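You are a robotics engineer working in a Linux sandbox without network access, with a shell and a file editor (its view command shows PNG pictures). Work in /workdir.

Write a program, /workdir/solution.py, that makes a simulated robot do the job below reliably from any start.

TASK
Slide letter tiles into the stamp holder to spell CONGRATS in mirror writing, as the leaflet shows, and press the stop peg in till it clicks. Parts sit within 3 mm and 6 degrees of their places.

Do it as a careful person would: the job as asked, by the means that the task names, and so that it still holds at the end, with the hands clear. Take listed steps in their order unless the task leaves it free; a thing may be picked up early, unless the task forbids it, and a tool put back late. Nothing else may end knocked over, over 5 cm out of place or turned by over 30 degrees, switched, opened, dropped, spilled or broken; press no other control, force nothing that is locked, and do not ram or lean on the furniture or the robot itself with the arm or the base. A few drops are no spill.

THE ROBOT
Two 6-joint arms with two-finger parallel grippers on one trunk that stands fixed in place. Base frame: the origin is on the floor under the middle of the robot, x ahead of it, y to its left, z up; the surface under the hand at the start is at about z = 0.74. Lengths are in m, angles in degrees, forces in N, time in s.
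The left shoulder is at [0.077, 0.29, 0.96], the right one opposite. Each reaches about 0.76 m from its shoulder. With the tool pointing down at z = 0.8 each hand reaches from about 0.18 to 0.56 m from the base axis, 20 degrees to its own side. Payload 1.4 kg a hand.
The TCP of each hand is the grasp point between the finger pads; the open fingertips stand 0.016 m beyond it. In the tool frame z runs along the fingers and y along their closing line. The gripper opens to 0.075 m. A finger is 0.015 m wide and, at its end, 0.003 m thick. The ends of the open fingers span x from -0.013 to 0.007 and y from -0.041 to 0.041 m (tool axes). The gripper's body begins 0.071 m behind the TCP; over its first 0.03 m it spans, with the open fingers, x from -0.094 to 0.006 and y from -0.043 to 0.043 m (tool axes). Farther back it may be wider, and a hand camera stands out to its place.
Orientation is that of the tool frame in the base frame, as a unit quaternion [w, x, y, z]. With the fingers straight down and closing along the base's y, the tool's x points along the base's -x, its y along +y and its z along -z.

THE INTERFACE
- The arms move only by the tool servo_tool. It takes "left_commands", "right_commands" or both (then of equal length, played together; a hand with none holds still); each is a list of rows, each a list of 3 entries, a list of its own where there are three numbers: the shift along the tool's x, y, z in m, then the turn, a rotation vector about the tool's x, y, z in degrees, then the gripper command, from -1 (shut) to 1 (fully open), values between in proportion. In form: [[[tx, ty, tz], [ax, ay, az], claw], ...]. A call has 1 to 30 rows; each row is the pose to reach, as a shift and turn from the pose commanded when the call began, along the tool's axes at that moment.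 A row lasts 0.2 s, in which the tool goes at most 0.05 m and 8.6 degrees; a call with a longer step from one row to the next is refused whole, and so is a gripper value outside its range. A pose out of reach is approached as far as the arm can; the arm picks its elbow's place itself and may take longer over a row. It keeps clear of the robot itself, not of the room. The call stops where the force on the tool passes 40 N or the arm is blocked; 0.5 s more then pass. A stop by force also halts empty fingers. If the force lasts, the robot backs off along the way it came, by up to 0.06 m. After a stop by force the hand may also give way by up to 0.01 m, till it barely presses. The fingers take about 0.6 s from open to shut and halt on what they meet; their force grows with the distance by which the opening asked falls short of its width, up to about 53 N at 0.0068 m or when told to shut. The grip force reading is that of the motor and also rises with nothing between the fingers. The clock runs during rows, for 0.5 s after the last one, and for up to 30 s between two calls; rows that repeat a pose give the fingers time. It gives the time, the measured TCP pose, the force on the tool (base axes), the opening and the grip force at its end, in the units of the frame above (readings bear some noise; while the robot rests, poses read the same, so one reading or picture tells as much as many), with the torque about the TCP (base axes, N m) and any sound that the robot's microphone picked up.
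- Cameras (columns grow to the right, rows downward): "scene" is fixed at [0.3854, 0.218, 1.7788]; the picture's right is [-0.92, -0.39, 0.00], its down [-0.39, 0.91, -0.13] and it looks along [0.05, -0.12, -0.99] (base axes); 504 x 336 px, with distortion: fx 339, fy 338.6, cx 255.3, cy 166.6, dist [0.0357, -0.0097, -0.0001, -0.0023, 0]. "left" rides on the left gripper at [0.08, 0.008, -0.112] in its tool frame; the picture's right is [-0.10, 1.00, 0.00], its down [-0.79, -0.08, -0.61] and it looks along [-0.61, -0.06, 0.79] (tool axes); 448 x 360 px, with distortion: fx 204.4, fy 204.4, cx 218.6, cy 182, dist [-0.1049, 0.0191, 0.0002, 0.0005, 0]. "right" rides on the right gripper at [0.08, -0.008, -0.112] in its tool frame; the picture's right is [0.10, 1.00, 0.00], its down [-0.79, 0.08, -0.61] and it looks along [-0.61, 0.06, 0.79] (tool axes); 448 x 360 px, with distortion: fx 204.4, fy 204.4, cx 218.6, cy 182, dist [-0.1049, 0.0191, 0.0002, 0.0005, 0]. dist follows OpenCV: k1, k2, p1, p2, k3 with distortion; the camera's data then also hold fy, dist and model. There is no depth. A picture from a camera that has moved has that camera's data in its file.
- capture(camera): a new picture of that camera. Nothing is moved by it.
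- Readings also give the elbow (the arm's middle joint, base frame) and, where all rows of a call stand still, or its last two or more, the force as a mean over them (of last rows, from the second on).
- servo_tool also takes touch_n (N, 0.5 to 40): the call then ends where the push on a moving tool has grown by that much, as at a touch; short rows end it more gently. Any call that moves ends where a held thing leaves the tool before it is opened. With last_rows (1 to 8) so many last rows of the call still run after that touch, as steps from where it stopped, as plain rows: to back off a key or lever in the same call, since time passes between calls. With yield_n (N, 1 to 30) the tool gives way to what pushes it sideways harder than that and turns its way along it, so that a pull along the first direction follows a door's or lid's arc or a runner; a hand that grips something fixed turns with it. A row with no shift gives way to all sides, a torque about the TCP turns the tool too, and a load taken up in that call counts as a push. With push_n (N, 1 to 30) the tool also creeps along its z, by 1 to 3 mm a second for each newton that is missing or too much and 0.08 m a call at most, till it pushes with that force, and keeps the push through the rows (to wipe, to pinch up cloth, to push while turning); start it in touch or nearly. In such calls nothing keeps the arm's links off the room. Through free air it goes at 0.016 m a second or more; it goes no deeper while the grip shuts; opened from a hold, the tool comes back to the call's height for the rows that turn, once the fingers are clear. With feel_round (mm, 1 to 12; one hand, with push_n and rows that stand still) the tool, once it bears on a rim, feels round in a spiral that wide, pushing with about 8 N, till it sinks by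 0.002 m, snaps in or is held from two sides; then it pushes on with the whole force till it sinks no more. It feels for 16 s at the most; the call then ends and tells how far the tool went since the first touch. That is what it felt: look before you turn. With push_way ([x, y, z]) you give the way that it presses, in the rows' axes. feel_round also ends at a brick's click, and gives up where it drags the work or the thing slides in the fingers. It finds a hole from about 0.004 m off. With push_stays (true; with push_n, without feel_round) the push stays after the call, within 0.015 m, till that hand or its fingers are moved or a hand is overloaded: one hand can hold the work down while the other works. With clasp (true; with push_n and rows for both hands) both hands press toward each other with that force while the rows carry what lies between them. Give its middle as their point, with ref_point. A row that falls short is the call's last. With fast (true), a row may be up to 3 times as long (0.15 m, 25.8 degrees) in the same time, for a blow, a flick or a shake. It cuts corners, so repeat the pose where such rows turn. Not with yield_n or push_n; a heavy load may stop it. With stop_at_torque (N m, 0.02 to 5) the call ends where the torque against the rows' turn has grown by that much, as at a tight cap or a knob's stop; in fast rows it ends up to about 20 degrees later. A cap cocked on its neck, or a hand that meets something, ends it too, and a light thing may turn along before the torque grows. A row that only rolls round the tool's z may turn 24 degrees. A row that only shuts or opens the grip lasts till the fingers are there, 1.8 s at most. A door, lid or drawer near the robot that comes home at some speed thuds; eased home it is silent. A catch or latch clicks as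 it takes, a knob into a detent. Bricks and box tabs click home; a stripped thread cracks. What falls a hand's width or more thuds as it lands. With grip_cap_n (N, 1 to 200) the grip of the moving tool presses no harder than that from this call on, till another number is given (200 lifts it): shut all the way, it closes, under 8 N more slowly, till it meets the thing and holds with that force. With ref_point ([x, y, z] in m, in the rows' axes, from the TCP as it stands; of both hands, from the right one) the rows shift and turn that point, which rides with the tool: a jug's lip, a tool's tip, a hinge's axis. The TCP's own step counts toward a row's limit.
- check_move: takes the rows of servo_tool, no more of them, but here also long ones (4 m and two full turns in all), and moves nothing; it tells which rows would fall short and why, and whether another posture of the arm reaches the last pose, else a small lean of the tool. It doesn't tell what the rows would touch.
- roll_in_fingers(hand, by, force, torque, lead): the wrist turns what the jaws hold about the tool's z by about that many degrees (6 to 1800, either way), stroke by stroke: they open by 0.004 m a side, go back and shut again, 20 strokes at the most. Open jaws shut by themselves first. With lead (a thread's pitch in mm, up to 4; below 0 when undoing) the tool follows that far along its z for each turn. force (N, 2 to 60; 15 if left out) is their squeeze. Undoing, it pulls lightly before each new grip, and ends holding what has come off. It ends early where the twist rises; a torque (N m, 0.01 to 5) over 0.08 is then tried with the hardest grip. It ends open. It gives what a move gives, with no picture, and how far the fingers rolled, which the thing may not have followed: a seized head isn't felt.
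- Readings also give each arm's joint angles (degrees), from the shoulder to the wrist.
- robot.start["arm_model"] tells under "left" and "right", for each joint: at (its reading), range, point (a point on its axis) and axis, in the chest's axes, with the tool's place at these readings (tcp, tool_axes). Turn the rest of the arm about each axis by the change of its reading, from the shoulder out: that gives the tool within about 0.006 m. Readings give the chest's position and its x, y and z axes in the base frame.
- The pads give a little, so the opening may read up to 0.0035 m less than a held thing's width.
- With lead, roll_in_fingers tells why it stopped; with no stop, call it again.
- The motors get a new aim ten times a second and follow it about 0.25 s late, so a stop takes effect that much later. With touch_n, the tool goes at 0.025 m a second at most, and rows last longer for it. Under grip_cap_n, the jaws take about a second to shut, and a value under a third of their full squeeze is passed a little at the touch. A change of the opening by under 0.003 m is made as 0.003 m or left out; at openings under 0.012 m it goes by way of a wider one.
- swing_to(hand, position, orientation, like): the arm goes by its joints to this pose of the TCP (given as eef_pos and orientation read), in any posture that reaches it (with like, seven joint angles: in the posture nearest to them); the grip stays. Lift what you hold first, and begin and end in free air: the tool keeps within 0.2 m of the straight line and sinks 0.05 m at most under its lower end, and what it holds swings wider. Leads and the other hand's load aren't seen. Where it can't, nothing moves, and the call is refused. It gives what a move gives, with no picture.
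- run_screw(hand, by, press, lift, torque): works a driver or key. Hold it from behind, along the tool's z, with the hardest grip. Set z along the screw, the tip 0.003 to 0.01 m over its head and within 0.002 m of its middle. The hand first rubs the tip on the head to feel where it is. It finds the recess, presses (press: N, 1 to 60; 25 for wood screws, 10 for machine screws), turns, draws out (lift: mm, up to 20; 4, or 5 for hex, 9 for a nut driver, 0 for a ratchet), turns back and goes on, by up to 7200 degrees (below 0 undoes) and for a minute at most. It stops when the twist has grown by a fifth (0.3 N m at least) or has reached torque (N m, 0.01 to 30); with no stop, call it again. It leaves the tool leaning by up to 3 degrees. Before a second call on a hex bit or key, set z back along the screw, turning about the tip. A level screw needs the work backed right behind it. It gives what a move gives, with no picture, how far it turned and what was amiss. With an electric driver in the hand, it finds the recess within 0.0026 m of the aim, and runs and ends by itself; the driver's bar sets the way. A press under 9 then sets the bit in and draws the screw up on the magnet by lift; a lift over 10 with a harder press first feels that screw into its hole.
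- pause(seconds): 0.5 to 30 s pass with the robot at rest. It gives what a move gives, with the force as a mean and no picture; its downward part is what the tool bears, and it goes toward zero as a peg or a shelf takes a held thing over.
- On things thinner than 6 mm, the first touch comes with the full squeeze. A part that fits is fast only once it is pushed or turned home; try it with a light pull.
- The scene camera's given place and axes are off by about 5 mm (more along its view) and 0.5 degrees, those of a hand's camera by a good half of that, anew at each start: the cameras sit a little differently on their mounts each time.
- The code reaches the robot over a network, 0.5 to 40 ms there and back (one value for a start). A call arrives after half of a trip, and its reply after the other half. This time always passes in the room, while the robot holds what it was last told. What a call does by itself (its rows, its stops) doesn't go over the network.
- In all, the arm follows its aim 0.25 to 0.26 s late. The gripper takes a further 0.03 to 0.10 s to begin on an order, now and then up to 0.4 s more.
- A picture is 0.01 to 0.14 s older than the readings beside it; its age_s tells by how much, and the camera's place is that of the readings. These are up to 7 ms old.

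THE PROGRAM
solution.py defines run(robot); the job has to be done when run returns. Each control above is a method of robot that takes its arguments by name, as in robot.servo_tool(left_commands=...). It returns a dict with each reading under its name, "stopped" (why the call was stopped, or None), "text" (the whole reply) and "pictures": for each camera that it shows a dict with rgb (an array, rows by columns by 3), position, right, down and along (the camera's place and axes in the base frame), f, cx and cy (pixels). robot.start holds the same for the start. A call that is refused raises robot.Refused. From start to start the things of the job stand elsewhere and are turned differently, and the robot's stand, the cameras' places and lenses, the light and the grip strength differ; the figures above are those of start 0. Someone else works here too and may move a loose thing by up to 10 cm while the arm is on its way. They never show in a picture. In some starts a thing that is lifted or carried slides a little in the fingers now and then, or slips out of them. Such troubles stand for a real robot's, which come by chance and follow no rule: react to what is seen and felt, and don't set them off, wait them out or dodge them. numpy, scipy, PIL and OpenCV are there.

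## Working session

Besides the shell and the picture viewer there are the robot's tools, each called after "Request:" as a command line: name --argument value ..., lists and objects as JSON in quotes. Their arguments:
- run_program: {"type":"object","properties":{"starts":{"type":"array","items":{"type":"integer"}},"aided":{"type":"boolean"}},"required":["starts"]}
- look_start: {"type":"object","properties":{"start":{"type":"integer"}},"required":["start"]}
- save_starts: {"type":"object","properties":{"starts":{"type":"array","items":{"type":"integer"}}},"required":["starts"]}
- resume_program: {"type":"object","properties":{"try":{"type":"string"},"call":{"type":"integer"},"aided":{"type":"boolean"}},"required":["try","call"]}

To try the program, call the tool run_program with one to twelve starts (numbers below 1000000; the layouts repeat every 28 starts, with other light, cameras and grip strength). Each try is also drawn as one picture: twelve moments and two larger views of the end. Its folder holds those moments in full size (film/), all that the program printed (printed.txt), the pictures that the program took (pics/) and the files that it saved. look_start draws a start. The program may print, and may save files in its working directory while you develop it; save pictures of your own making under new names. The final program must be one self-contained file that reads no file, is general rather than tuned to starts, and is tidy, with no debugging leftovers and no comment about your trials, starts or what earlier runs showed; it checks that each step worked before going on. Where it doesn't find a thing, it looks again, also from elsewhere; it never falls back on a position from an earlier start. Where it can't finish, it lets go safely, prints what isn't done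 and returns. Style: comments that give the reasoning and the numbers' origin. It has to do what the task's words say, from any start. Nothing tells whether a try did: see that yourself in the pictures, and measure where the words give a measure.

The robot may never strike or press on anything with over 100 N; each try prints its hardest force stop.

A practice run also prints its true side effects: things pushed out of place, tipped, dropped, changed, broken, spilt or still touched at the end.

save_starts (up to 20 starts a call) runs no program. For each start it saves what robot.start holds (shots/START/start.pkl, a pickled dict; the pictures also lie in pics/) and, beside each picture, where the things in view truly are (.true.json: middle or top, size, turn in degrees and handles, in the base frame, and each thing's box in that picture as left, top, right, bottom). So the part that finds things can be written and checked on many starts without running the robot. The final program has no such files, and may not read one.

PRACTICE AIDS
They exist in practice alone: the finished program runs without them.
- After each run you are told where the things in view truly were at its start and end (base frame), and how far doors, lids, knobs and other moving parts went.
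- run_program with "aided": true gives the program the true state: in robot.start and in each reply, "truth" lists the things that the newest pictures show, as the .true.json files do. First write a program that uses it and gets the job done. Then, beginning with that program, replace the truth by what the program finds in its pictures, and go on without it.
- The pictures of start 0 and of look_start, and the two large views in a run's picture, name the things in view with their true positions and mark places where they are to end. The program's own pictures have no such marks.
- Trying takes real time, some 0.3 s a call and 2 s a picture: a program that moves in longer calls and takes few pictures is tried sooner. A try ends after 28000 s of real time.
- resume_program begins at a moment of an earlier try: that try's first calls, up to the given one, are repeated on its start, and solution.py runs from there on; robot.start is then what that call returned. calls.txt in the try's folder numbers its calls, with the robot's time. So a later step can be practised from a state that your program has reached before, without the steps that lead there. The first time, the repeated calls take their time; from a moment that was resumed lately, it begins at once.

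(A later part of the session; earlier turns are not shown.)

Request:
run_program --starts '[268,296,280,267,292,287,253,254,255,256,257,258]'

```text
start 268: the program ran to its end; ended at 1085 s after 634 calls; force stops 0; side effects: none; picture: runs/050_start268/film.png
truly, at the start (base frame, m): stamp holder middle [0.522, 0.008, 0.751], turned -127.0 degrees; letter s tile middle [0.739, 0.113, 0.752], turned -151.0 degrees; letter t tile middle [0.445, 0.125, 0.752], turned 148.0 degrees; letter a tile middle [0.535, -0.123, 0.752], turned 36.0 degrees; letter r tile middle [0.488, 0.089, 0.752], turned -5.0 degrees; letter g tile middle [0.702, 0.206, 0.752], turned 110.0 degrees; letter n tile middle [0.515, 0.152, 0.752], turned 0.0 degrees; letter o tile middle [0.571, -0.082, 0.752], turned 166.0 degrees; letter c tile middle [0.314, -0.046, 0.752], turned 102.0 degrees; teal stop peg middle [0.371, -0.097, 0.761], turned 109.0 degrees; peg block middle [0.371, -0.097, 0.747], turned -161.0 degrees; letter y tile middle [0.474, -0.17, 0.752], turned -119.0 degrees; lemon bar middle [0.194, -0.301, 0.753], turned -139.0 degrees; red velvet bar middle [0.258, -0.364, 0.753], turned -126.0 degrees; stamp leaflet middle [0.698, -0.284, 0.873], turned -145.0 degrees
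truly, at the end (base frame, m): stamp holder middle [0.522, 0.008, 0.751], turned -127.0 degrees; letter s tile middle [0.576, 0.079, 0.766], turned -127.0 degrees; letter t tile middle [0.563, 0.062, 0.766], turned -127.0 degrees; letter a tile middle [0.55, 0.045, 0.766], turned -127.0 degrees; letter r tile middle [0.536, 0.028, 0.766], turned -127.0 degrees; letter g tile middle [0.523, 0.01, 0.766], turned -127.0 degrees; letter n tile middle [0.51, -0.007, 0.766], turned 53.0 degrees; letter o tile middle [0.497, -0.024, 0.766], turned -127.0 degrees; letter c tile middle [0.484, -0.042, 0.766], turned -127.0 degrees; teal stop peg middle [0.469, -0.061, 0.761], turned 161.0 degrees; red velvet bar middle [0.258, -0.364, 0.753], turned -126.0 degrees; lemon bar middle [0.194, -0.301, 0.753], turned -139.0 degrees; blondie middle [0.191, -0.424, 0.753], turned -143.0 degrees; letter y tile middle [0.474, -0.17, 0.752], turned -119.0 degrees; peg block middle [0.371, -0.099, 0.747], turned -161.0 degrees
truly, parts that move: pink box inner wall turns from 90 (shut) to 0 (open) degrees: -0 at the start, -0 to -0 on the way, -0 at the end

start 296: the program ran to its end; ended at 1134 s after 654 calls; force stops 0; side effects: none; picture: runs/050_start296/film.png
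truly, at the start (base frame, m): stamp holder middle [0.522, 0.008, 0.751], turned -127.0 degrees; letter s tile middle [0.739, 0.113, 0.752], turned -151.0 degrees; letter t tile middle [0.445, 0.125, 0.752], turned 148.0 degrees; letter a tile middle [0.535, -0.123, 0.752], turned 36.0 degrees; letter r tile middle [0.488, 0.089, 0.752], turned -5.0 degrees; letter g tile middle [0.702, 0.206, 0.752], turned 110.0 degrees; letter n tile middle [0.515, 0.152, 0.752], turned 0.0 degrees; letter o tile middle [0.571, -0.082, 0.752], turned 166.0 degrees; letter c tile middle [0.314, -0.046, 0.752], turned 102.0 degrees; teal stop peg middle [0.371, -0.097, 0.761], turned 109.0 degrees; peg block middle [0.371, -0.097, 0.747], turned -161.0 degrees; lemon bar middle [0.194, -0.301, 0.753], turned -139.0 degrees; letter y tile middle [0.474, -0.17, 0.752], turned -119.0 degrees; red velvet bar middle [0.258, -0.364, 0.753], turned -126.0 degrees; blondie middle [0.191, -0.424, 0.753], turned -143.0 degrees
truly, at the end (base frame, m): stamp holder middle [0.522, 0.008, 0.751], turned -127.0 degrees; letter s tile middle [0.576, 0.08, 0.766], turned -127.0 degrees; letter t tile middle [0.563, 0.062, 0.766], turned -127.0 degrees; letter a tile middle [0.55, 0.045, 0.766], turned -127.0 degrees; letter r tile middle [0.537, 0.027, 0.766], turned -127.0 degrees; letter g tile middle [0.523, 0.01, 0.766], turned -127.0 degrees; letter n tile middle [0.51, -0.007, 0.766], turned 53.0 degrees; letter o tile middle [0.497, -0.024, 0.766], turned -127.0 degrees; letter c tile middle [0.484, -0.042, 0.766], turned -127.0 degrees; teal stop peg middle [0.469, -0.061, 0.761], turned 161.0 degrees; red velvet bar middle [0.258, -0.364, 0.753], turned -126.0 degrees; lemon bar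 middle [0.194, -0.301, 0.753], turned -139.0 degrees; blondie middle [0.191, -0.424, 0.753], turned -143.0 degrees; letter y tile middle [0.474, -0.17, 0.752], turned -119.0 degrees; peg block middle [0.371, -0.098, 0.747], turned -161.0 degrees
the way to O has changed

start 280: the program ran to its end; ended at 1033 s after 642 calls; force stops 0; side effects: none; picture: runs/050_start280/film.png
truly, at the start (base frame, m): stamp holder middle [0.432, 0.091, 0.751], turned 32.0 degrees; letter s tile middle [0.624, 0.032, 0.752], turned -102.0 degrees; letter t tile middle [0.496, -0.103, 0.752], turned -137.0 degrees; letter a tile middle [0.438, -0.083, 0.752], turned -20.0 degrees; letter r tile middle [0.571, 0.216, 0.752], turned -128.0 degrees; letter g tile middle [0.471, -0.026, 0.752], turned 163.0 degrees; letter n tile middle [0.303, -0.156, 0.752], turned 180.0 degrees; letter o tile middle [0.692, 0.064, 0.752], turned 55.0 degrees; letter c tile middle [0.553, -0.087, 0.752], turned -36.0 degrees; teal stop peg middle [0.283, -0.232, 0.761], turned 175.0 degrees; letter y tile middle [0.368, -0.205, 0.752], turned -119.0 degrees; peg block middle [0.283, -0.232, 0.747], turned -95.0 degrees; letter e tile middle [0.552, 0.078, 0.752], turned -144.0 degrees; red velvet bar middle [0.152, -0.4, 0.753], turned -126.0 degrees; stamp leaflet middle [0.717, -0.166, 0.873], turned -134.0 degrees
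truly, at the end (base frame, m): stamp holder middle [0.432, 0.091, 0.751], turned 32.0 degrees; letter s tile middle [0.355, 0.044, 0.766], turned -148.0 degrees; letter t tile middle [0.374, 0.055, 0.766], turned 32.0 degrees; letter a tile middle [0.392, 0.067, 0.766], turned 32.0 degrees; letter r tile middle [0.411, 0.078, 0.766], turned 32.0 degrees; letter g tile middle [0.429, 0.089, 0.766], turned 32.0 degrees; letter n tile middle [0.448, 0.101, 0.766], turned -148.0 degrees; letter o tile middle [0.466, 0.112, 0.766], turned 32.0 degrees; letter c tile middle [0.485, 0.124, 0.766], turned 32.0 degrees; teal stop peg middle [0.505, 0.137, 0.761], turned -65.0 degrees; peg block middle [0.286, -0.232, 0.747], turned -95.0 degrees; red velvet bar middle [0.152, -0.4, 0.753], turned -126.0 degrees; letter y tile middle [0.368, -0.205, 0.752], turned -119.0 degrees
truly, parts that move: pink box inner wall turns from 90 (shut) to 0 (open) degrees: -0 at the start, -0 to -0 on the way, -0 at the end

start 267: the program ran to its end; ended at 1083 s after 619 calls; force stops 0; side effects: none; picture: runs/050_start267/film.png
truly, at the start (base frame, m): stamp holder middle [0.472, 0.013, 0.751], turned -140.0 degrees; letter s tile middle [0.626, -0.023, 0.752], turned -91.0 degrees; letter t tile middle [0.37, 0.11, 0.752], turned 95.0 degrees; letter a tile middle [0.48, 0.141, 0.752], turned 165.0 degrees; letter r tile middle [0.314, 0.044, 0.752], turned 48.0 degrees; letter g tile middle [0.55, 0.198, 0.752], turned 98.0 degrees; letter n tile middle [0.591, -0.077, 0.752], turned -133.0 degrees; letter o tile middle [0.676, 0.087, 0.752], turned -60.0 degrees; letter c tile middle [0.436, -0.22, 0.752], turned 131.0 degrees; teal stop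 peg middle [0.277, -0.093, 0.761], turned 159.0 degrees; peg block middle [0.277, -0.093, 0.747], turned -111.0 degrees; letter y tile middle [0.438, -0.134, 0.752], turned -119.0 degrees; lemon bar middle [0.159, -0.265, 0.753], turned -139.0 degrees; red velvet bar middle [0.223, -0.329, 0.753], turned -126.0 degrees; blondie middle [0.156, -0.389, 0.753], turned -143.0 degrees; letter e tile middle [0.622, 0.148, 0.752], turned -144.0 degrees
truly, at the end (base frame, m): stamp holder middle [0.472, 0.013, 0.751], turned -140.0 degrees; letter s tile middle [0.541, 0.071, 0.766], turned -140.0 degrees; letter t tile middle [0.524, 0.057, 0.766], turned -140.0 degrees; letter a tile middle [0.507, 0.043, 0.766], turned -140.0 degrees; letter r tile middle [0.491, 0.029, 0.766], turned -140.0 degrees; letter g tile middle [0.474, 0.015, 0.766], turned -140.0 degrees; letter n tile middle [0.457, 0.001, 0.766], turned -140.0 degrees; letter o tile middle [0.44, -0.013, 0.766], turned 40.0 degrees; letter c tile middle [0.423, -0.027, 0.766], turned -140.0 degrees; teal stop peg middle [0.405, -0.042, 0.761], turned 107.0 degrees; red velvet bar middle [0.223, -0.329, 0.753], turned -126.0 degrees; blondie middle [0.156, -0.389, 0.753], turned -143.0 degrees; lemon bar middle [0.159, -0.265, 0.753], turned -139.0 degrees
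truly, parts that move: pink box front wall turns from 90 (shut) to 0 (open) degrees: -0 at the start, -0 to -0 on the way, -0 at the end

start 292: the program ran to its end; ended at 866 s after 518 calls; force stops 0; side effects: none; picture: runs/050_start292/film.png
truly, at the start (base frame, m): stamp holder middle [0.328, 0.013, 0.751], turned -148.0 degrees; letter s tile middle [0.572, -0.009, 0.752], turned -150.0 degrees; letter t tile middle [0.37, -0.079, 0.752], turned 179.0 degrees; letter a tile middle [0.206, -0.076, 0.752], turned 8.0 degrees; letter r tile middle [0.469, -0.235, 0.752], turned 68.0 degrees; letter g tile middle [0.49, -0.084, 0.752], turned 104.0 degrees; letter n tile middle [0.44, -0.141, 0.752], turned -129.0 degrees; letter o tile middle [0.524, -0.202, 0.752], turned 51.0 degrees; letter c tile middle [0.447, 0.176, 0.752], turned 38.0 degrees; teal stop peg middle [0.188, -0.203, 0.761], turned 169.0 degrees; letter y tile middle [0.332, -0.24, 0.752], turned -119.0 degrees; peg block middle [0.188, -0.203, 0.747], turned -101.0 degrees; stamp leaflet middle [0.637, -0.297, 0.873], turned -132.0 degrees; letter e tile middle [0.516, 0.042, 0.752], turned -144.0 degrees
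truly, at the end (base frame, m): stamp holder middle [0.328, 0.013, 0.751], turned -148.0 degrees; letter s tile middle [0.404, 0.061, 0.766], turned -148.0 degrees; letter t tile middle [0.385, 0.05, 0.766], turned -148.0 degrees; letter a tile middle [0.367, 0.038, 0.766], turned -148.0 degrees; letter r tile middle [0.348, 0.026, 0.766], turned -148.0 degrees; letter g tile middle [0.33, 0.015, 0.766], turned -148.0 degrees; letter n tile middle [0.312, 0.003, 0.766], turned -148.0 degrees; letter o tile middle [0.293, -0.009, 0.766], turned 32.0 degrees; letter c tile middle [0.275, -0.02, 0.766], turned -148.0 degrees; teal stop peg middle [0.254, -0.034, 0.761], turned -159.0 degrees; letter y tile middle [0.332, -0.24, 0.752], turned -119.0 degrees; peg block middle [0.19, -0.202, 0.747], turned -101.0 degrees; red velvet bar middle [0.117, -0.435, 0.753], turned -126.0 degrees

start 287: the program ran to its end; ended at 1303 s after 758 calls; force stops 0; side effects: none; picture: runs/050_start287/film.png
truly, at the start (base frame, m): stamp holder middle [0.627, 0.096, 0.751], turned -31.0 degrees; letter s tile middle [0.464, -0.039, 0.752], turned -97.0 degrees; letter t tile middle [0.271, -0.117, 0.752], turned -110.0 degrees; letter a tile middle [0.533, -0.014, 0.752], turned -72.0 degrees; letter r tile middle [0.227, -0.025, 0.752], turned 124.0 degrees; letter g tile middle [0.395, 0.113, 0.752], turned -82.0 degrees; letter n tile middle [0.382, -0.114, 0.752], turned -140.0 degrees; letter o tile middle [0.39, -0.213, 0.752], turned 130.0 degrees; letter c tile middle [0.283, -0.054, 0.752], turned -84.0 degrees; teal stop peg middle [0.278, -0.275, 0.761], turned 145.0 degrees; letter y tile middle [0.332, -0.24, 0.752], turned -119.0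 degrees; peg block middle [0.278, -0.275, 0.747], turned -125.0 degrees; letter e tile middle [0.516, 0.042, 0.752], turned -144.0 degrees; stamp leaflet middle [0.678, -0.24, 0.873], turned -143.0 degrees
truly, at the end (base frame, m): stamp holder middle [0.631, 0.091, 0.751], turned -31.0 degrees; letter s tile middle [0.556, 0.136, 0.766], turned -31.0 degrees; letter t tile middle [0.575, 0.125, 0.766], turned -31.0 degrees; letter a tile middle [0.593, 0.114, 0.766], turned -31.0 degrees; letter r tile middle [0.612, 0.103, 0.766], turned -31.0 degrees; letter g tile middle [0.631, 0.092, 0.766], turned -31.0 degrees; letter n tile middle [0.65, 0.081, 0.766], turned -31.0 degrees; letter o tile middle [0.669, 0.07, 0.766], turned 149.0 degrees; letter c tile middle [0.687, 0.058, 0.766], turned -31.0 degrees; teal stop peg middle [0.706, 0.047, 0.761], turned -155.0 degrees; peg block middle [0.278, -0.274, 0.747], turned -125.0 degrees; letter y tile middle [0.332, -0.24, 0.752], turned -119.0 degrees
peg is not where it should be

start 253: the program ran to its end; ended at 903 s after 524 calls; force stops 0; side effects: none; picture: runs/050_start253/film.png
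truly, at the start (base frame, m): stamp holder middle [0.38, -0.078, 0.751], turned -137.0 degrees; letter s tile middle [0.554, -0.036, 0.752], turned -119.0 degrees; letter t tile middle [0.291, 0.021, 0.752], turned 179.0 degrees; letter a tile middle [0.339, 0.056, 0.752], turned 118.0 degrees; letter r tile middle [0.604, 0.027, 0.752], turned -130.0 degrees; letter g tile middle [0.529, 0.126, 0.752], turned 11.0 degrees; letter n tile middle [0.462, -0.111, 0.752], turned -164.0 degrees; letter o tile middle [0.213, -0.142, 0.752], turned 65.0 degrees; letter c tile middle [0.41, 0.062, 0.752], turned 165.0 degrees; teal stop peg middle [0.23, -0.263, 0.761], turned 147.0 degrees; letter e tile middle [0.516, 0.042, 0.752], turned -144.0 degrees; letter y tile middle [0.332, -0.24, 0.752], turned -119.0 degrees; peg block middle [0.23, -0.263, 0.747], turned -123.0 degrees; stamp leaflet middle [0.545, -0.334, 0.873], turned -127.0 degrees
truly, at the end (base frame, m): stamp holder middle [0.38, -0.078, 0.751], turned -137.0 degrees; letter s tile middle [0.445, -0.017, 0.766], turned -137.0 degrees; letter t tile middle [0.43, -0.032, 0.766], turned -137.0 degrees; letter a tile middle [0.414, -0.047, 0.766], turned -137.0 degrees; letter r tile middle [0.398, -0.062, 0.766], turned -137.0 degrees; letter g tile middle [0.382, -0.077, 0.766], turned -137.0 degrees; letter n tile middle [0.366, -0.091, 0.766], turned 43.0 degrees; letter o tile middle [0.35, -0.106, 0.766], turned 43.0 degrees; letter c tile middle [0.334, -0.121, 0.766], turned -137.0 degrees; teal stop peg middle [0.316, -0.137, 0.761], turned 161.0 degrees; stamp leaflet middle [0.545, -0.334, 0.873], turned -127.0 degrees; letter y tile middle [0.332, -0.24, 0.752], turned -119.0 degrees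; peg block middle [0.231, -0.263, 0.747], turned -123.0 degrees
truly, parts that move: pink box inner wall turns from 90 (shut) to 0 (open) degrees: -0 at the start, -0 to -0 on the way, -0 at the end; pink box wall top turns from 90 (shut) to 0 (open) degrees: -0 at the start, -0 to -0 on the way, -0 at the end

start 254: the program ran to its end; ended at 930 s after 571 calls; force stops 0; side effects: none; picture: runs/050_start254/film.png
truly, at the start (base frame, m): stamp holder middle [0.275, 0.116, 0.751], turned -76.0 degrees; letter s tile middle [0.459, 0.249, 0.752], turned -76.0 degrees; letter t tile middle [0.279, -0.111, 0.752], turned -109.0 degrees; letter a tile middle [0.466, -0.021, 0.752], turned -159.0 degrees; letter r tile middle [0.36, 0.133, 0.752], turned -178.0 degrees; letter g tile middle [0.532, -0.143, 0.752], turned 72.0 degrees; letter n tile middle [0.511, 0.183, 0.752], turned -102.0 degrees; letter o tile middle [0.442, 0.321, 0.752], turned -158.0 degrees; letter c tile middle [0.562, 0.151, 0.752], turned -18.0 degrees; teal stop peg middle [0.323, -0.173, 0.761], turned -172.0 degrees; peg block middle [0.323, -0.173, 0.747], turned -82.0 degrees; letter e tile middle [0.385, 0.245, 0.752], turned -99.0 degrees; letter y tile middle [0.455, -0.085, 0.752], turned -74.0 degrees; lemon bar middle [0.35, -0.375, 0.753], turned -94.0 degrees; stamp leaflet middle [0.707, 0.171, 0.873], turned -89.0 degrees; red velvet bar middle [0.44, -0.375, 0.753], turned -81.0 degrees
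truly, at the end (base frame, m): stamp holder middle [0.275, 0.116, 0.751], turned -76.0 degrees; letter s tile middle [0.254, 0.203, 0.766], turned -76.0 degrees; letter t tile middle [0.259, 0.182, 0.766], turned -76.0 degrees; letter a tile middle [0.265, 0.161, 0.766], turned -76.0 degrees; letter r tile middle [0.27, 0.14, 0.766], turned -76.0 degrees; letter g tile middle [0.275, 0.119, 0.766], turned -76.0 degrees; letter n tile middle [0.28, 0.097, 0.766], turned -76.0 degrees; letter o tile middle [0.285, 0.076, 0.766], turned -76.0 degrees; letter c tile middle [0.29, 0.055, 0.766], turned -76.0 degrees; teal stop peg middle [0.296, 0.032, 0.762], turned -112.0 degrees; lemon bar middle [0.35, -0.375, 0.753], turned -94.0 degrees; letter e tile middle [0.385, 0.245, 0.752], turned -99.0 degrees; brownie middle [0.345, -0.465, 0.753], turned -85.0 degrees; red velvet bar middle [0.44, -0.375, 0.753], turned -81.0 degrees; peg block middle [0.323, -0.173, 0.747], turned -82.0 degrees; blondie middle [0.435, -0.465, 0.753], turned -98.0 degrees
truly, parts that move: pink box inner wall turns from 90 (shut) to 0 (open) degrees: -0 at the start, -0 to -0 on the way, -0 at the end

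start 255: the program ran to its end; ended at 1078 s after 606 calls; force stops 0; side effects: none; picture: runs/050_start255/film.png
truly, at the start (base frame, m): stamp holder middle [0.473, -0.127, 0.751], turned 51.0 degrees; letter s tile middle [0.69, -0.146, 0.752], turned -156.0 degrees; letter t tile middle [0.373, -0.078, 0.752], turned -6.0 degrees; letter a tile middle [0.541, 0.014, 0.752], turned 24.0 degrees; letter r tile middle [0.423, -0.027, 0.752], turned -123.0 degrees; letter g tile middle [0.312, -0.309, 0.752], turned -59.0 degrees; letter n tile middle [0.524, -0.185, 0.752], turned -173.0 degrees; letter o tile middle [0.585, -0.211, 0.752], turned -53.0 degrees; letter c tile middle [0.458, 0.067, 0.752], turned -22.0 degrees; teal stop peg middle [0.34, -0.226, 0.761], turned 153.0 degrees; peg block middle [0.34, -0.226, 0.747], turned -117.0 degrees; letter y tile middle [0.438, -0.276, 0.752], turned -119.0 degrees; lemon bar middle [0.159, -0.407, 0.753], turned -139.0 degrees; letter e tile middle [0.622, 0.007, 0.752], turned -144.0 degrees; red velvet bar middle [0.223, -0.47, 0.753], turned -126.0 degrees
truly, at the end (base frame, m): stamp holder middle [0.473, -0.127, 0.751], turned 51.0 degrees; letter s tile middle [0.417, -0.197, 0.766], turned -129.0 degrees; letter t tile middle [0.431, -0.18, 0.766], turned 51.0 degrees; letter a tile middle [0.444, -0.163, 0.766], turned 51.0 degrees; letter r tile middle [0.458, -0.146, 0.766], turned 51.0 degrees; letter g tile middle [0.472, -0.129, 0.766], turned 51.0 degrees; letter n tile middle [0.485, -0.112, 0.766], turned -129.0 degrees; letter o tile middle [0.499, -0.095, 0.766], turned 51.0 degrees; letter c tile middle [0.513, -0.078, 0.766], turned 51.0 degrees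; teal stop peg middle [0.528, -0.059, 0.761], turned -111.0 degrees; peg block middle [0.34, -0.227, 0.747], turned -117.0 degrees; red velvet bar middle [0.223, -0.47, 0.753], turned -126.0 degrees; lemon bar middle [0.159, -0.407, 0.753], turned -139.0 degrees; letter y tile middle [0.438, -0.276, 0.752], turned -119.0 degrees; blondie middle [0.156, -0.53, 0.753], turned -143.0 degrees
truly, parts that move: pink box inner wall turns from 90 (shut) to 0 (open) degrees: -0 at the start, -0 to -0 on the way, -0 at the end

start 256: the program ran to its end; ended at 1008 s after 574 calls; force stops 0; side effects: none; picture: runs/050_start256/film.png
truly, at the start (base frame, m): stamp holder middle [0.508, 0.036, 0.751], turned -139.0 degrees; letter s tile middle [0.692, 0.061, 0.752], turned -125.0 degrees; letter t tile middle [0.578, -0.095, 0.752], turned 7.0 degrees; letter a tile middle [0.621, -0.009, 0.752], turned 113.0 degrees; letter r tile middle [0.519, 0.143, 0.752], turned -43.0 degrees; letter g tile middle [0.633, 0.193, 0.752], turned 26.0 degrees; letter n tile middle [0.432, -0.102, 0.752], turned -170.0 degrees; letter o tile middle [0.565, 0.188, 0.752], turned 45.0 degrees; letter c tile middle [0.375, 0.036, 0.752], turned -69.0 degrees; teal stop peg middle [0.328, -0.024, 0.761], turned 154.0 degrees; peg block middle [0.328, -0.024, 0.747], turned -116.0 degrees; letter y tile middle [0.474, -0.17, 0.752], turned -119.0 degrees; lemon bar middle [0.194, -0.301, 0.753], turned -139.0 degrees; red velvet bar middle [0.258, -0.364, 0.753], turned -126.0 degrees; blondie middle [0.191, -0.424, 0.753], turned -143.0 degrees; letter e tile middle [0.658, 0.113, 0.752], turned -144.0 degrees
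truly, at the end (base frame, m): stamp holder middle [0.508, 0.036, 0.751], turned -139.0 degrees; letter s tile middle [0.576, 0.095, 0.766], turned -139.0 degrees; letter t tile middle [0.56, 0.081, 0.766], turned -139.0 degrees; letter a tile middle [0.543, 0.067, 0.766], turned -139.0 degrees; letter r tile middle [0.526, 0.053, 0.766], turned -139.0 degrees; letter g tile middle [0.51, 0.039, 0.766], turned -139.0 degrees; letter n tile middle [0.494, 0.024, 0.766], turned 41.0 degrees; letter o tile middle [0.477, 0.01, 0.766], turned 41.0 degrees; letter c tile middle [0.46, -0.004, 0.766], turned -139.0 degrees; teal stop peg middle [0.442, -0.02, 0.761], turned 147.0 degrees; red velvet bar middle [0.258, -0.364, 0.753], turned -126.0 degrees; lemon bar middle [0.194, -0.301, 0.753], turned -139.0 degrees; blondie middle [0.191, -0.424, 0.753], turned -143.0 degrees; brownie middle [0.127, -0.361, 0.753], turned -130.0 degrees; letter y tile middle [0.474, -0.17, 0.752], turned -119.0 degrees

start 257: the program ran to its end; ended at 1114 s after 648 calls; force stops 0; side effects: none; picture: runs/050_start257/film.png
truly, at the start (base frame, m): stamp holder middle [0.525, 0.104, 0.751], turned -132.0 degrees; letter s tile middle [0.666, 0.038, 0.752], turned -162.0 degrees; letter t tile middle [0.495, -0.081, 0.752], turned -121.0 degrees; letter a tile middle [0.404, -0.052, 0.752], turned 9.0 degrees; letter r tile middle [0.289, -0.045, 0.752], turned 159.0 degrees; letter g tile middle [0.338, -0.16, 0.752], turned 20.0 degrees; letter n tile middle [0.581, -0.107, 0.752], turned -173.0 degrees; letter o tile middle [0.608, -0.025, 0.752], turned -88.0 degrees; letter c tile middle [0.369, -0.113, 0.752], turned 65.0 degrees; teal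 stop peg middle [0.247, -0.174, 0.761], turned 125.0 degrees; peg block middle [0.247, -0.174, 0.747], turned -145.0 degrees; letter y tile middle [0.438, -0.205, 0.752], turned -119.0 degrees; lemon bar middle [0.159, -0.336, 0.753], turned -139.0 degrees; red velvet bar middle [0.223, -0.4, 0.753], turned -126.0 degrees; letter e tile middle [0.622, 0.078, 0.752], turned -144.0 degrees; blondie middle [0.156, -0.46, 0.753], turned -143.0 degrees
truly, at the end (base frame, m): stamp holder middle [0.525, 0.104, 0.751], turned -132.0 degrees; letter s tile middle [0.585, 0.171, 0.766], turned -132.0 degrees; letter t tile middle [0.57, 0.155, 0.766], turned -132.0 degrees; letter a tile middle [0.556, 0.139, 0.766], turned -132.0 degrees; letter r tile middle [0.541, 0.122, 0.766], turned -132.0 degrees; letter g tile middle [0.527, 0.106, 0.766], turned -132.0 degrees; letter n tile middle [0.512, 0.09, 0.766], turned -132.0 degrees; letter o tile middle [0.497, 0.074, 0.766], turned -132.0 degrees; letter c tile middle [0.482, 0.058, 0.766], turned -132.0 degrees; teal stop peg middle [0.466, 0.04, 0.761], turned -35.0 degrees; red velvet bar middle [0.223, -0.4, 0.753], turned -126.0 degrees; lemon bar middle [0.159, -0.336, 0.753], turned -139.0 degrees; blondie middle [0.156, -0.46, 0.753], turned -143.0 degrees; peg block middle [0.246, -0.173, 0.747], turned -145.0 degrees; letter y tile middle [0.438, -0.205, 0.752], turned -119.0 degrees
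truly, parts that move: pink box inner wall turns from 90 (shut) to 0 (open) degrees: -0 at the start, -0 to -0 on the way, -0 at the end
the fingers missed S

start 258: the program ran to its end; ended at 1250 s after 523 calls; force stops 0; side effects: none; picture: runs/050_start258/film.png
truly, at the start (base frame, m): stamp holder middle [0.525, 0.024, 0.751], turned 135.0 degrees; letter s tile middle [0.692, 0.139, 0.752], turned -130.0 degrees; letter t tile middle [0.485, 0.192, 0.752], turned -40.0 degrees; letter a tile middle [0.23, -0.117, 0.752], turned 121.0 degrees; letter r tile middle [0.612, 0.052, 0.752], turned 6.0 degrees; letter g tile middle [0.51, -0.157, 0.752], turned 33.0 degrees; letter n tile middle [0.332, 0.015, 0.752], turned -115.0 degrees; letter o tile middle [0.424, 0.168, 0.752], turned -13.0 degrees; letter c tile middle [0.587, 0.203, 0.752], turned -117.0 degrees; teal stop peg middle [0.31, -0.109, 0.761], turned 139.0 degrees; peg block middle [0.31, -0.109, 0.747], turned -131.0 degrees; letter y tile middle [0.438, -0.134, 0.752], turned -119.0 degrees; lemon bar middle [0.159, -0.265, 0.753], turned -139.0 degrees; red velvet bar middle [0.223, -0.329, 0.753], turned -126.0 degrees; letter e tile middle [0.622, 0.148, 0.752], turned -144.0 degrees; blondie middle [0.156, -0.389, 0.753], turned -143.0 degrees
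truly, at the end (base frame, m): stamp holder middle [0.525, 0.024, 0.751], turned 135.0 degrees; letter s tile middle [0.661, 0.066, 0.751], turned 41.0 degrees; letter t tile middle [0.485, 0.192, 0.752], turned -40.0 degrees; letter a tile middle [0.23, -0.117, 0.752], turned 121.0 degrees; letter r tile middle [0.61, 0.052, 0.752], turned 5.0 degrees; letter g tile middle [0.51, -0.157, 0.752], turned 33.0 degrees; letter n tile middle [0.332, 0.015, 0.752], turned -115.0 degrees; letter o tile middle [0.424, 0.168, 0.752], turned -13.0 degrees; letter c tile middle [0.587, 0.203, 0.752], turned -117.0 degrees; teal stop peg middle [0.31, -0.109, 0.761], turned 139.0 degrees; red velvet bar middle [0.223, -0.329, 0.753], turned -126.0 degrees; blondie middle [0.156, -0.389, 0.753], turned -143.0 degrees; lemon bar middle [0.159, -0.265, 0.753], turned -139.0 degrees; peg block middle [0.31, -0.109, 0.747], turned -131.0 degrees; letter y tile middle [0.438, -0.134, 0.752], turned -119.0 degrees
truly, parts that move: pink box front wall turns from 90 (shut) to 0 (open) degrees: -0 at the start, -0 to -0 on the way, -0 at the end; pink box inner wall turns from 90 (shut) to 0 (open) degrees: -0 at the start, -0 to -0 on the way, -0 at the end
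S was not found
S was not found
S was not found
S was not found
S was not found
S was not found
S was not found
S was not found
Not put in: S, T, A, R, G, N, O, C, peg
```

View /workdir/runs/050_start258/film.png

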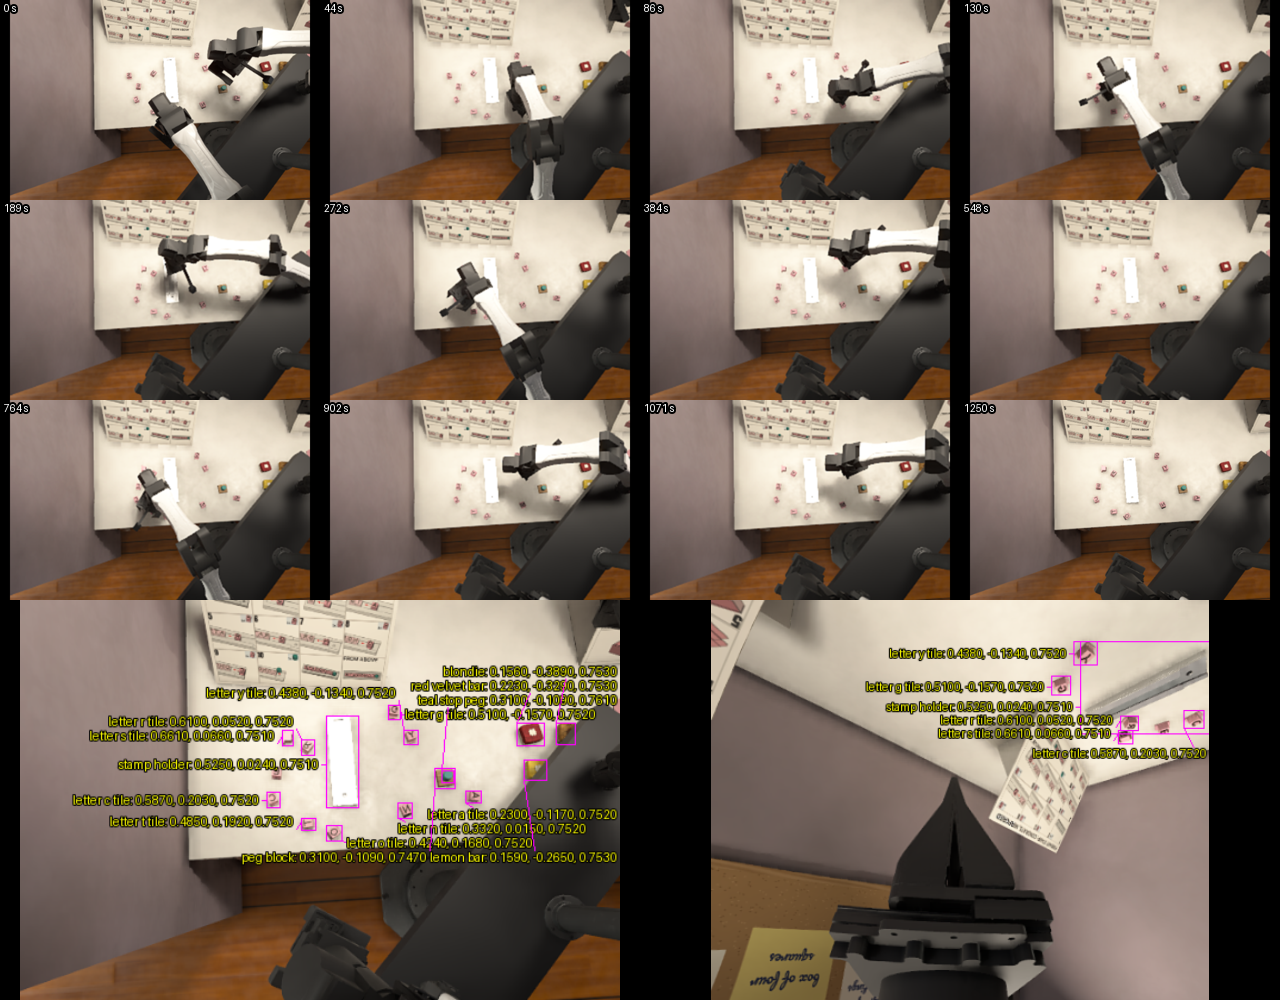

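```bash
cd /workdir/runs/050_start258; ls; ls pics | grep png | head -32 | tr '\n' ' '; sed -n 60,100p calls.txt | cut -c1-110
```

```text
calls.txt
film
film.png
pics
printed.txt
solution.py
000_left.png 000_right.png 000_scene.png 008_left.png 012_left.png 016_left.png 021_left.png 026_left.png 030_left.png 033_left.png 037_left.png 043_right.png 047_right.png 051_right.png 056_right.png 061_right.png 066_right.png 070_right.png 074_right.png 082_left.png 084_left.png 089_left.png 095_left.png 099_left.png 107_left.png 116_right.png 121_right.png 126_right.png 131_right.png 138_left.png 146_right.png 153_left.png 60 105.1 s capture
61 121.0 s servo_tool
62 122.3 s servo_tool
63 123.0 s swing_to
64 129.5 s servo_tool
65 130.5 s pause
66 130.5 s capture
67 131.9 s pause
68 131.9 s capture
69 139.8 s servo_tool
70 142.6 s servo_tool
71 143.6 s pause
72 143.6 s capture
73 145.1 s servo_tool
74 146.6 s servo_tool
75 149.5 s servo_tool
76 150.5 s pause
77 150.5 s capture
78 152.2 s servo_tool
79 153.7 s servo_tool
80 154.7 s pause
81 154.7 s capture
82 161.4 s servo_tool
83 165.1 s servo_tool
84 167.7 s servo_tool
85 169.0 s servo_tool
86 170.0 s pause
87 170.0 s capture
88 177.0 s servo_tool
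89 179.3 s servo_tool
90 180.0 s swing_to
91 186.6 s servo_tool
92 188.3 s servo_tool
93 189.3 s pause
94 189.3 s capture
95 196.7 s servo_tool
96 199.1 s servo_tool
97 200.1 s pause
98 200.1 s capture
99 207.3 s servo_tool
100 210.6 s servo_tool
```

```bash
cd /workdir/runs/050_start258/pics; python - <<'E'
from PIL import Image
n=['082_left','089_left','095_left','099_left','107_left','116_right']
W=Image.new('RGB',(448*3,360*2))
for i,x in enumerate(n): W.paste(Image.open(x+'.png'),(448*(i%3),360*(i//3)))
W.save('/workdir/dev/m.png')
E
```

```text
(no output)
```

View /workdir/dev/m.png

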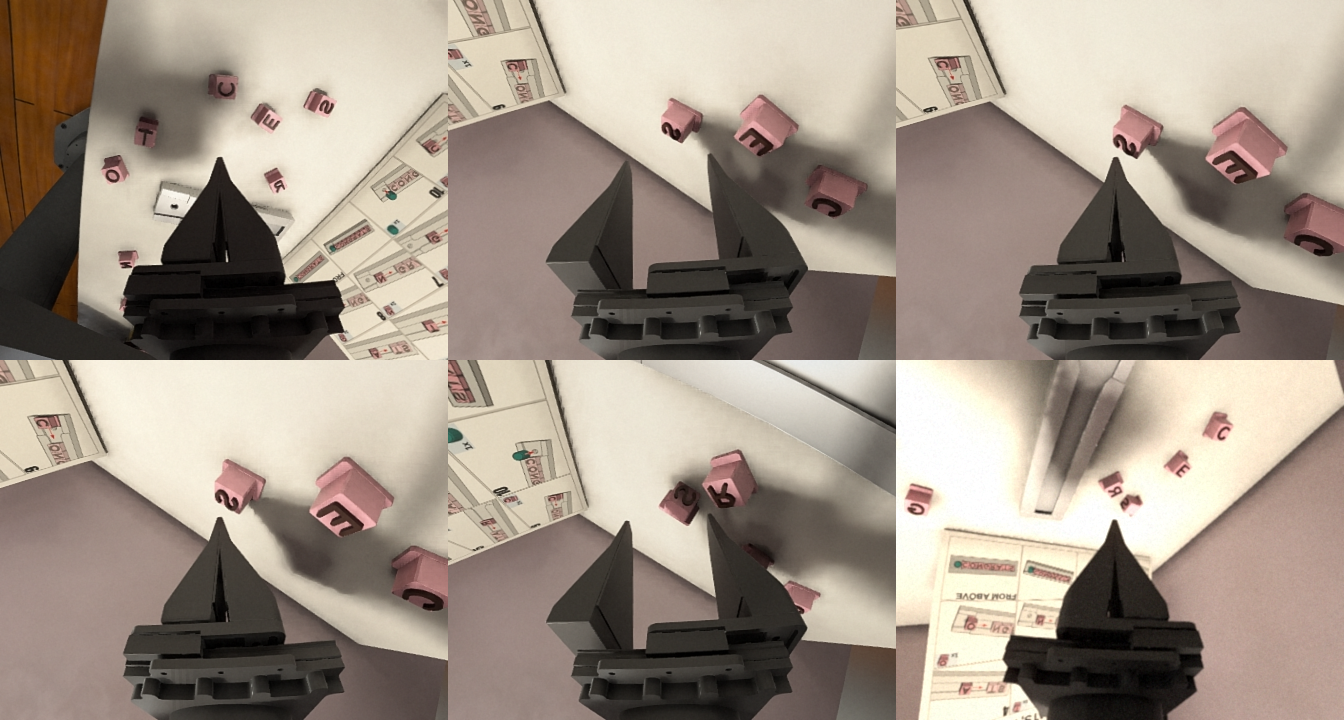

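```bash
cd /workdir; for r in runs/03[5-9]* runs/04[0-9]*; do [ -f $r/trace.txt ] && n=$(grep -c "== drag" $r/trace.txt) && [ $n -gt 0 ] && printf "%s:%s " ${r##*/} "$(grep '== drag' $r/trace.txt | cut -d"'" -f2 | tr -d '\n')"; done | sed 's/_start/_/g'; echo; ls runs/0[34]*/trace.txt | wc -l; du -sh runs; df -h /workdir | tail -1; ls runs/04*/log.pkl | wc -l
```

```text
035_67:S 035_71:O 035_74:GC 038_76:S 039_62:S 039_92:GGGGGGGGGGGGGGGGGGGGGGGGGGGGGGGGGGGGGGGG 039_95:S 039_99:O 042_120:G 042_123:S 042_128:S 043_170:OOOOOOOO 043_174:S 043_183:O 044_186:GC 044_188:S 044_189:RC 044_192:S 044_195:S 045_230:S 045_232:G 045_235:S 047_240:S 049_240:GG 
81
15G	runs
/dev/vda        252G   17G   66G  20% /
45
```

```bash
cd /workdir; sed -n 142,382p dev/parts/d_world.py
```

```text
    def linearise(self, picture, points):
        """For each thing's points: their pixels, and how these change with the state."""
        free = np.flatnonzero(self.cov.diagonal())
        states = np.vstack([self.x, self.x + 1e-3 * np.eye(len(self.x))[free]])
        poses = self.in_camera(picture, states)
        result = {}
        for name, some in points.items():
            pixels = picture.project(apply(poses[name], some))
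            slopes = np.zeros(pixels.shape[1:] + self.x.shape)
            slopes[..., free] = np.moveaxis(pixels[1:] - pixels[0], 0, -1) / 1e-3
            result[name] = pixels[0], slopes
        return result

    def fit(self, picture, prior, marks, noise):
        """Move the state to suit the marks; gives the new covariance.

        A thing's marks are points of it, directions in the picture, the pixels found for
        them, which count only along those directions, and which swell each is subject to.
        Neighbouring marks err alike, so those of one thing weigh no more than ten together.
        """
        gain, swell = np.eye(len(prior)), self.slot[picture.hand, "swell"]
        if not marks:
            self.x = prior.copy()
        for _ in range(3 if marks else 0):
            rows, misses, weights = [], [], []
            linear = self.linearise(picture, {name: m[0] for name, m in marks.items()})
            for name, (pixels, slopes) in linear.items():
                _, normals, found, swells = marks[name]
                rows.append(np.einsum("na,nak->nk", normals, slopes))
                rows[-1][:, swell] = swells
                misses.append(((found - pixels) * normals).sum(1) - swells @ self.x[swell])
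                weights.append(np.full(len(found), min(1, 10 / len(found)) / noise**2))
            rows, misses, weights = map(np.concatenate, (rows, misses, weights))
            wanted, trust = misses + rows @ (self.x - prior), np.ones(len(misses))
            for _ in range(4):  # stray marks lose their weight
                weighted = rows.T * (weights * trust)
                gain = inv(np.eye(len(prior)) + self.cov @ weighted @ rows)
                step = gain @ self.cov @ (weighted @ wanted)
                trust = 1 / (1 + ((wanted - rows @ step) / (1.5 * noise)) ** 2)
            self.x = prior + step
        cov = gain @ self.cov
        return (cov + cov.T) / 2

    def standing_at(self, pose):
        """The loose things that are believed to stand in this very place."""
        return {name for name in self.places.keys() - {"holder"}
                if self.carrier(name) == "room" and norm((self.pose(name) - pose)[:2, 3]) < 12}

    def recognise(self, picture):
        """Read loose tiles and the peg. One that isn't where it was believed is put anew."""
        camera, marks = self.camera(picture), {}
        readings = [picture.read_tile(camera, blob) for blob in picture.blobs("pink")]
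        readings += [picture.read_peg(camera, blob) for blob in picture.blobs("teal")]
        # What shows in the slot or in the hand is no loose thing, whatever it reads as.
        screens = [(ROW if name == "holder" else SOLIDS[name], inv(camera @ pose))
                   for name, pose in self.in_camera(picture, self.x).items()
                   if name in ("holder", self.held(picture.hand))]
        for name, pose, score in sorted(filter(None, readings), key=lambda r: -r[2]):
            ray = np.array([camera[:3, 3], pose[:3, 3] + 9 * Z])
            if (name in marks or self.carrier(name) not in (None, "room")
                    or any(solid.entry(*apply(back, ray)) < 1 for solid, back in screens)):
                continue
            points = level([(10, 0), (0, 10), (-10, 0), (0, -10)], LETTER_Z)
            agrees = name in self.places
            if agrees:
                period = 1e-3 if name == "peg" else 180 if name in REVERSIBLE else 360
                angle = heading(inv(pose) @ self.pose(name))
                pose = pose @ turn(Z, period * round(angle / period))
                agrees = abs(angle - period * round(angle / period)) < 20
            found = picture.project(apply(inv(camera) @ pose, points))
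            if agrees:
                pixels, slopes = self.linearise(picture, {name: points})[name]
                miss, slope = (found - pixels).mean(0), slopes.mean(0)
                # Within 4.5 standard deviations, it is taken not to have been moved.
                agrees = miss @ np.linalg.solve(slope @ self.cov @ slope.T + np.eye(2), miss) < 20
            if not agrees:
                # No misreading scores 0.8. Under that, a thing is not taken to stand in
                # another's place, nor to have been moved by much over 100 mm.
                far = name in self.places and norm((self.pose(name) - pose)[:2, 3]) > 120
                if score < 0.8 and (far or self.standing_at(pose) - {name}):
                    continue
                self.put(name, pose, flat(60, 0 if name == "peg" else 20))
            marks[name] = (np.repeat(points, 2, 0), np.tile(np.eye(2), (4, 1)),
                           np.repeat(found, 2, 0), np.zeros((8, 6)))
        return marks

    def entry(self, poses, name, points, other, swell):
        """Where the camera's rays through a thing's points enter another thing."""
        back = inv(poses[other])
        return SOLIDS[other].entry(back[:3, 3], apply(back @ poses[name], points), swell)

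    def unhidden(self, picture, poses, name, points):
        """Which of a thing's points neither the robot nor another thing hides."""
        lens, camera = self.lens(picture.hand), self.camera(picture)
        margin = -0.5 if self.carrier(name) == picture.hand else 3
        keep = picture.shows(apply(poses[name], points))
        keep &= picture.gripper.entry(lens[:3, 3], apply(lens @ poses[name], points), margin) > 1
        keep &= PLATE.entry(camera[:3, 3], apply(camera @ poses[name], points)) > 1
        for other in poses.keys() - {name} if keep.any() else ():
            keep &= self.entry(poses, name, points, other, 1 if name == "holder" else -0.7) > 1
        return keep

    def outline(self, picture, name, poses):
        """A thing's edges that should show, by kind: middles, and spans with it to one side."""
        solid, eye = SOLIDS[name], inv(poses[name])[:3, 3]
        kinds = {{"holder": "metal", "peg": "teal"}.get(name, "pink"): EDGES[name]}
        if name in GLYPHS:
            # Close and from low down, the raised letter's flanks mislead; the top's rim doesn't.
            low = norm(eye) < 170 and eye[2] - TILE_TOP < 0.65 * norm(eye - TILE_TOP * Z)
            kinds.update({"crease": TILE_RIM} if low else {"ink": GLYPH_LINES[name]})
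        for kind, (points, spans) in kinds.items():
            across = unit(np.cross(spans, points - eye))
            outer, inner = (np.isfinite(solid.entry(eye, points + s * across)) for s in (0.2, -0.2))
            sign = np.where(outer, -1, 1)[:, None]
            if kind in ("pink", "teal"):  # colour shows only the silhouette
                keep = outer != inner
            else:
                keep = solid.entry(eye, points, -0.1) > 0.999
                keep &= outer & inner | (kind != "crease")
            points, spans, across = points[keep], (sign * spans)[keep], (sign * across)[keep]
            keep = self.unhidden(picture, poses, name, points)
            if kind == "pink":  # before another tile, the outline does not show
                for other in poses.keys() & GLYPHS.keys() - {name}:
                    keep &= np.isinf(self.entry(poses, name, points + 2 * across, other, 0))
            if keep.any():
                yield kind, points[keep], spans[keep]

    def trace(self, picture, name, poses, reach):
        """Find a thing's edges: its marks, and how many were looked for.

        First the whole outline is shifted, by up to reach px, to where it suits best.
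        """
        offsets = np.arange(-reach - 4, reach + 4.1, STEP)
        found = []
        for kind, points, spans in self.outline(picture, name, poses):
            pixels, a, b = (picture.project(apply(poses[name], points + s * spans))
                            for s in (0, -0.5, 0.5))
            normals = unit(b - a)[:, ::-1] * (1, -1)
            strength = picture.responses(kind, pixels, b - a, normals, offsets)
            swells = np.tile([kind == "pink", kind == "teal", 0, 0, 0, 0], (len(points), 1))
            long = norm(spans) * norm(b - a) > 3
            found.append([v[long] for v in (points, pixels, normals, strength, swells)])
        if sum(len(some[0]) for some in found) < 8:
            return None, 0
        points, pixels, normals, strength, swells = map(np.concatenate, zip(*found))
        n = np.arange(len(points))
        shifts = np.mgrid[-reach:reach + 0.1:0.5, -reach:reach + 0.1:0.5].reshape(2, -1).T
        shifts = shifts[norm(shifts) <= reach]
        samples = np.round((shifts @ normals.T - offsets[0]) / STEP).astype(int)
        weights = 1 / ((normals @ normals.T) ** 4).sum(1)  # each direction counts alike
        votes = np.tanh(strength / 3)[n, samples] @ weights
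        shift = shifts[np.argmax(votes * (1 - 0.15 * (norm(shifts) / (reach + 1)) ** 2))]
        away = offsets - (normals @ shift)[:, None]
        k = np.where(np.abs(away) < 1.8, strength, -np.inf).argmax(1)
        before, peak, after = strength[n, k - 1], strength[n, k], strength[n, k + 1]
        good = (peak > 1) & (peak >= before) & (peak >= after)
        # Edges are found in any clutter, so the colour must suit as well. But of the
        # held peg, little more than its top may show, and the hand's shadow blackens that.
        if name != "holder" and (name != "peg" or self.carrier(name) not in SIDE):
            core = CORE + (PIN + 3) * Z * (name == "peg")
            core = apply(poses[name], core[self.unhidden(picture, poses, name, core)])
            good &= picture.tint(name, picture.project(core) + shift) > 1
        vertex = (after - before) / np.maximum(2 * peak - before - after, 1e-6) / 2  # of a parabola
        pixels = pixels + normals * (offsets[k] + STEP * vertex)[:, None]
        return [v[good] for v in (points, normals, pixels, swells)], len(points)

    def update(self, picture):
        """Learn from a picture. Gives, for each thing in view, the share of its edges found."""
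        hand = picture.hand
        # What is left of an arm's error fades over some 20 degrees of travel or 2 of strain.
        strain = picture.aim - picture.q
        now = np.append(picture.q, 10 * strain * (np.abs(strain) > 2 * FRICTION))
        kept = 0.9 * np.exp(-norm(now - self.last_view.get(hand, now)) / 20)
        self.last_view[hand], rest = now, self.slot[hand, "rest"]
        self.x[rest] *= kept
        self.cov[rest] *= kept
        self.cov[:, rest] *= kept
        self.loosen((hand, "rest"), np.sqrt(1 - kept**2) * np.array(ARM_ERRORS["rest"][1]))

        self.loosen((hand, "swell"), (0.05, 0.15, 0, 0, 0, 0))
        if self.held(hand):  # it may slide; but the grip tells its turn better than a picture
            self.shake(self.held(hand), 0.3, 0.15)

        read = self.recognise(picture)
        prior = self.x.copy()
        cov = self.fit(picture, prior, read, 1.5)
        poses = self.in_camera(picture, self.x)
        # Tiles share their outline, so one is not sought where another was just read.
        ousted = set().union(*(self.standing_at(self.pose(name)) for name in read)) - read.keys()
        near = [name for name, pose in poses.items() if norm(pose[:3, 3]) < 450
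                and picture.shows(apply(pose, SOLIDS[name].corners)).any() and name not in ousted]
        # Each outline is sought within 2.5 standard deviations of where it is due.
        origins = self.linearise(picture, dict.fromkeys(near, np.zeros((1, 3))))
        reach = {name: min(2 + round(2.5 * np.sqrt(np.trace(slopes[0] @ cov @ slopes[0].T))), 12)
                 for name, (_, slopes) in origins.items()}
        shares = {}
        for first in (True, False, False):
            marks = {}
            for name in near:
                some, sought = self.trace(picture, name, poses, reach[name] if first else 0)
                if sought:
                    shares[name] = len(some[0]) / sought
                    if shares[name] > SEEN:
                        marks[name] = some
            if marks:
                cov = self.fit(picture, prior, marks, 0.5)
                poses = self.in_camera(picture, self.x)
        self.cov = cov
        return shares

    def try_out(self, name, poses, spread, carrier, pictures):
        """Put a thing at that pose where most of its edges are found; gives their share."""
        shares = []
        for pose in poses:
            self.put(name, pose, spread, carrier)
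            traces = [self.trace(p, name, self.in_camera(p, self.x), 3) for p in pictures
                      if p.detail(self.camera(p), self.pose(name)[:3, 3]) > 0.25]
            found = sum(len(marks[0]) for marks, _ in traces if marks)
            shares.append(found / sum(sought + 5 for _, sought in traces) if found else 0)
        self.put(name, poses[np.argmax(shares)], spread, carrier)
        return max(shares)

    def find_in_holder(self, picture, name):
        """Try a tile out all along the slot, or the peg in its hole; gives the share found."""
        if name == "peg":
            poses = frame([(HOLE, 0, FLOOR - PIN)])
            return self.try_out(name, poses, (0.2, 0.2, 3, 0, 0, 0), "holder", [picture])
        poses = frame(np.outer(np.arange(PLACES[name], END, 3), X) + FLOOR * Z)
        return self.try_out(name, poses, (2, 0.5, 0, 0, 0, 2), "holder", [picture])

    def ground_views(self, pictures, spots, detail):
        """For each picture: which of a grid of spots it shows, and the log brightness's slope."""
        for picture in pictures:
            camera, lens = self.camera(picture), self.lens(picture.hand)
            points = apply(inv(camera), spots)
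            seen = picture.shows(points) & (picture.detail(camera, spots) > detail)
            seen[seen] = picture.gripper.entry(lens[:3, 3], apply(lens, points[seen]), 5) > 1
            light = picture.sample(picture.light, picture.project(points))
            dx, dy = np.gradient(np.log(light + 12))
            yield seen, dx + 1j * dy
```

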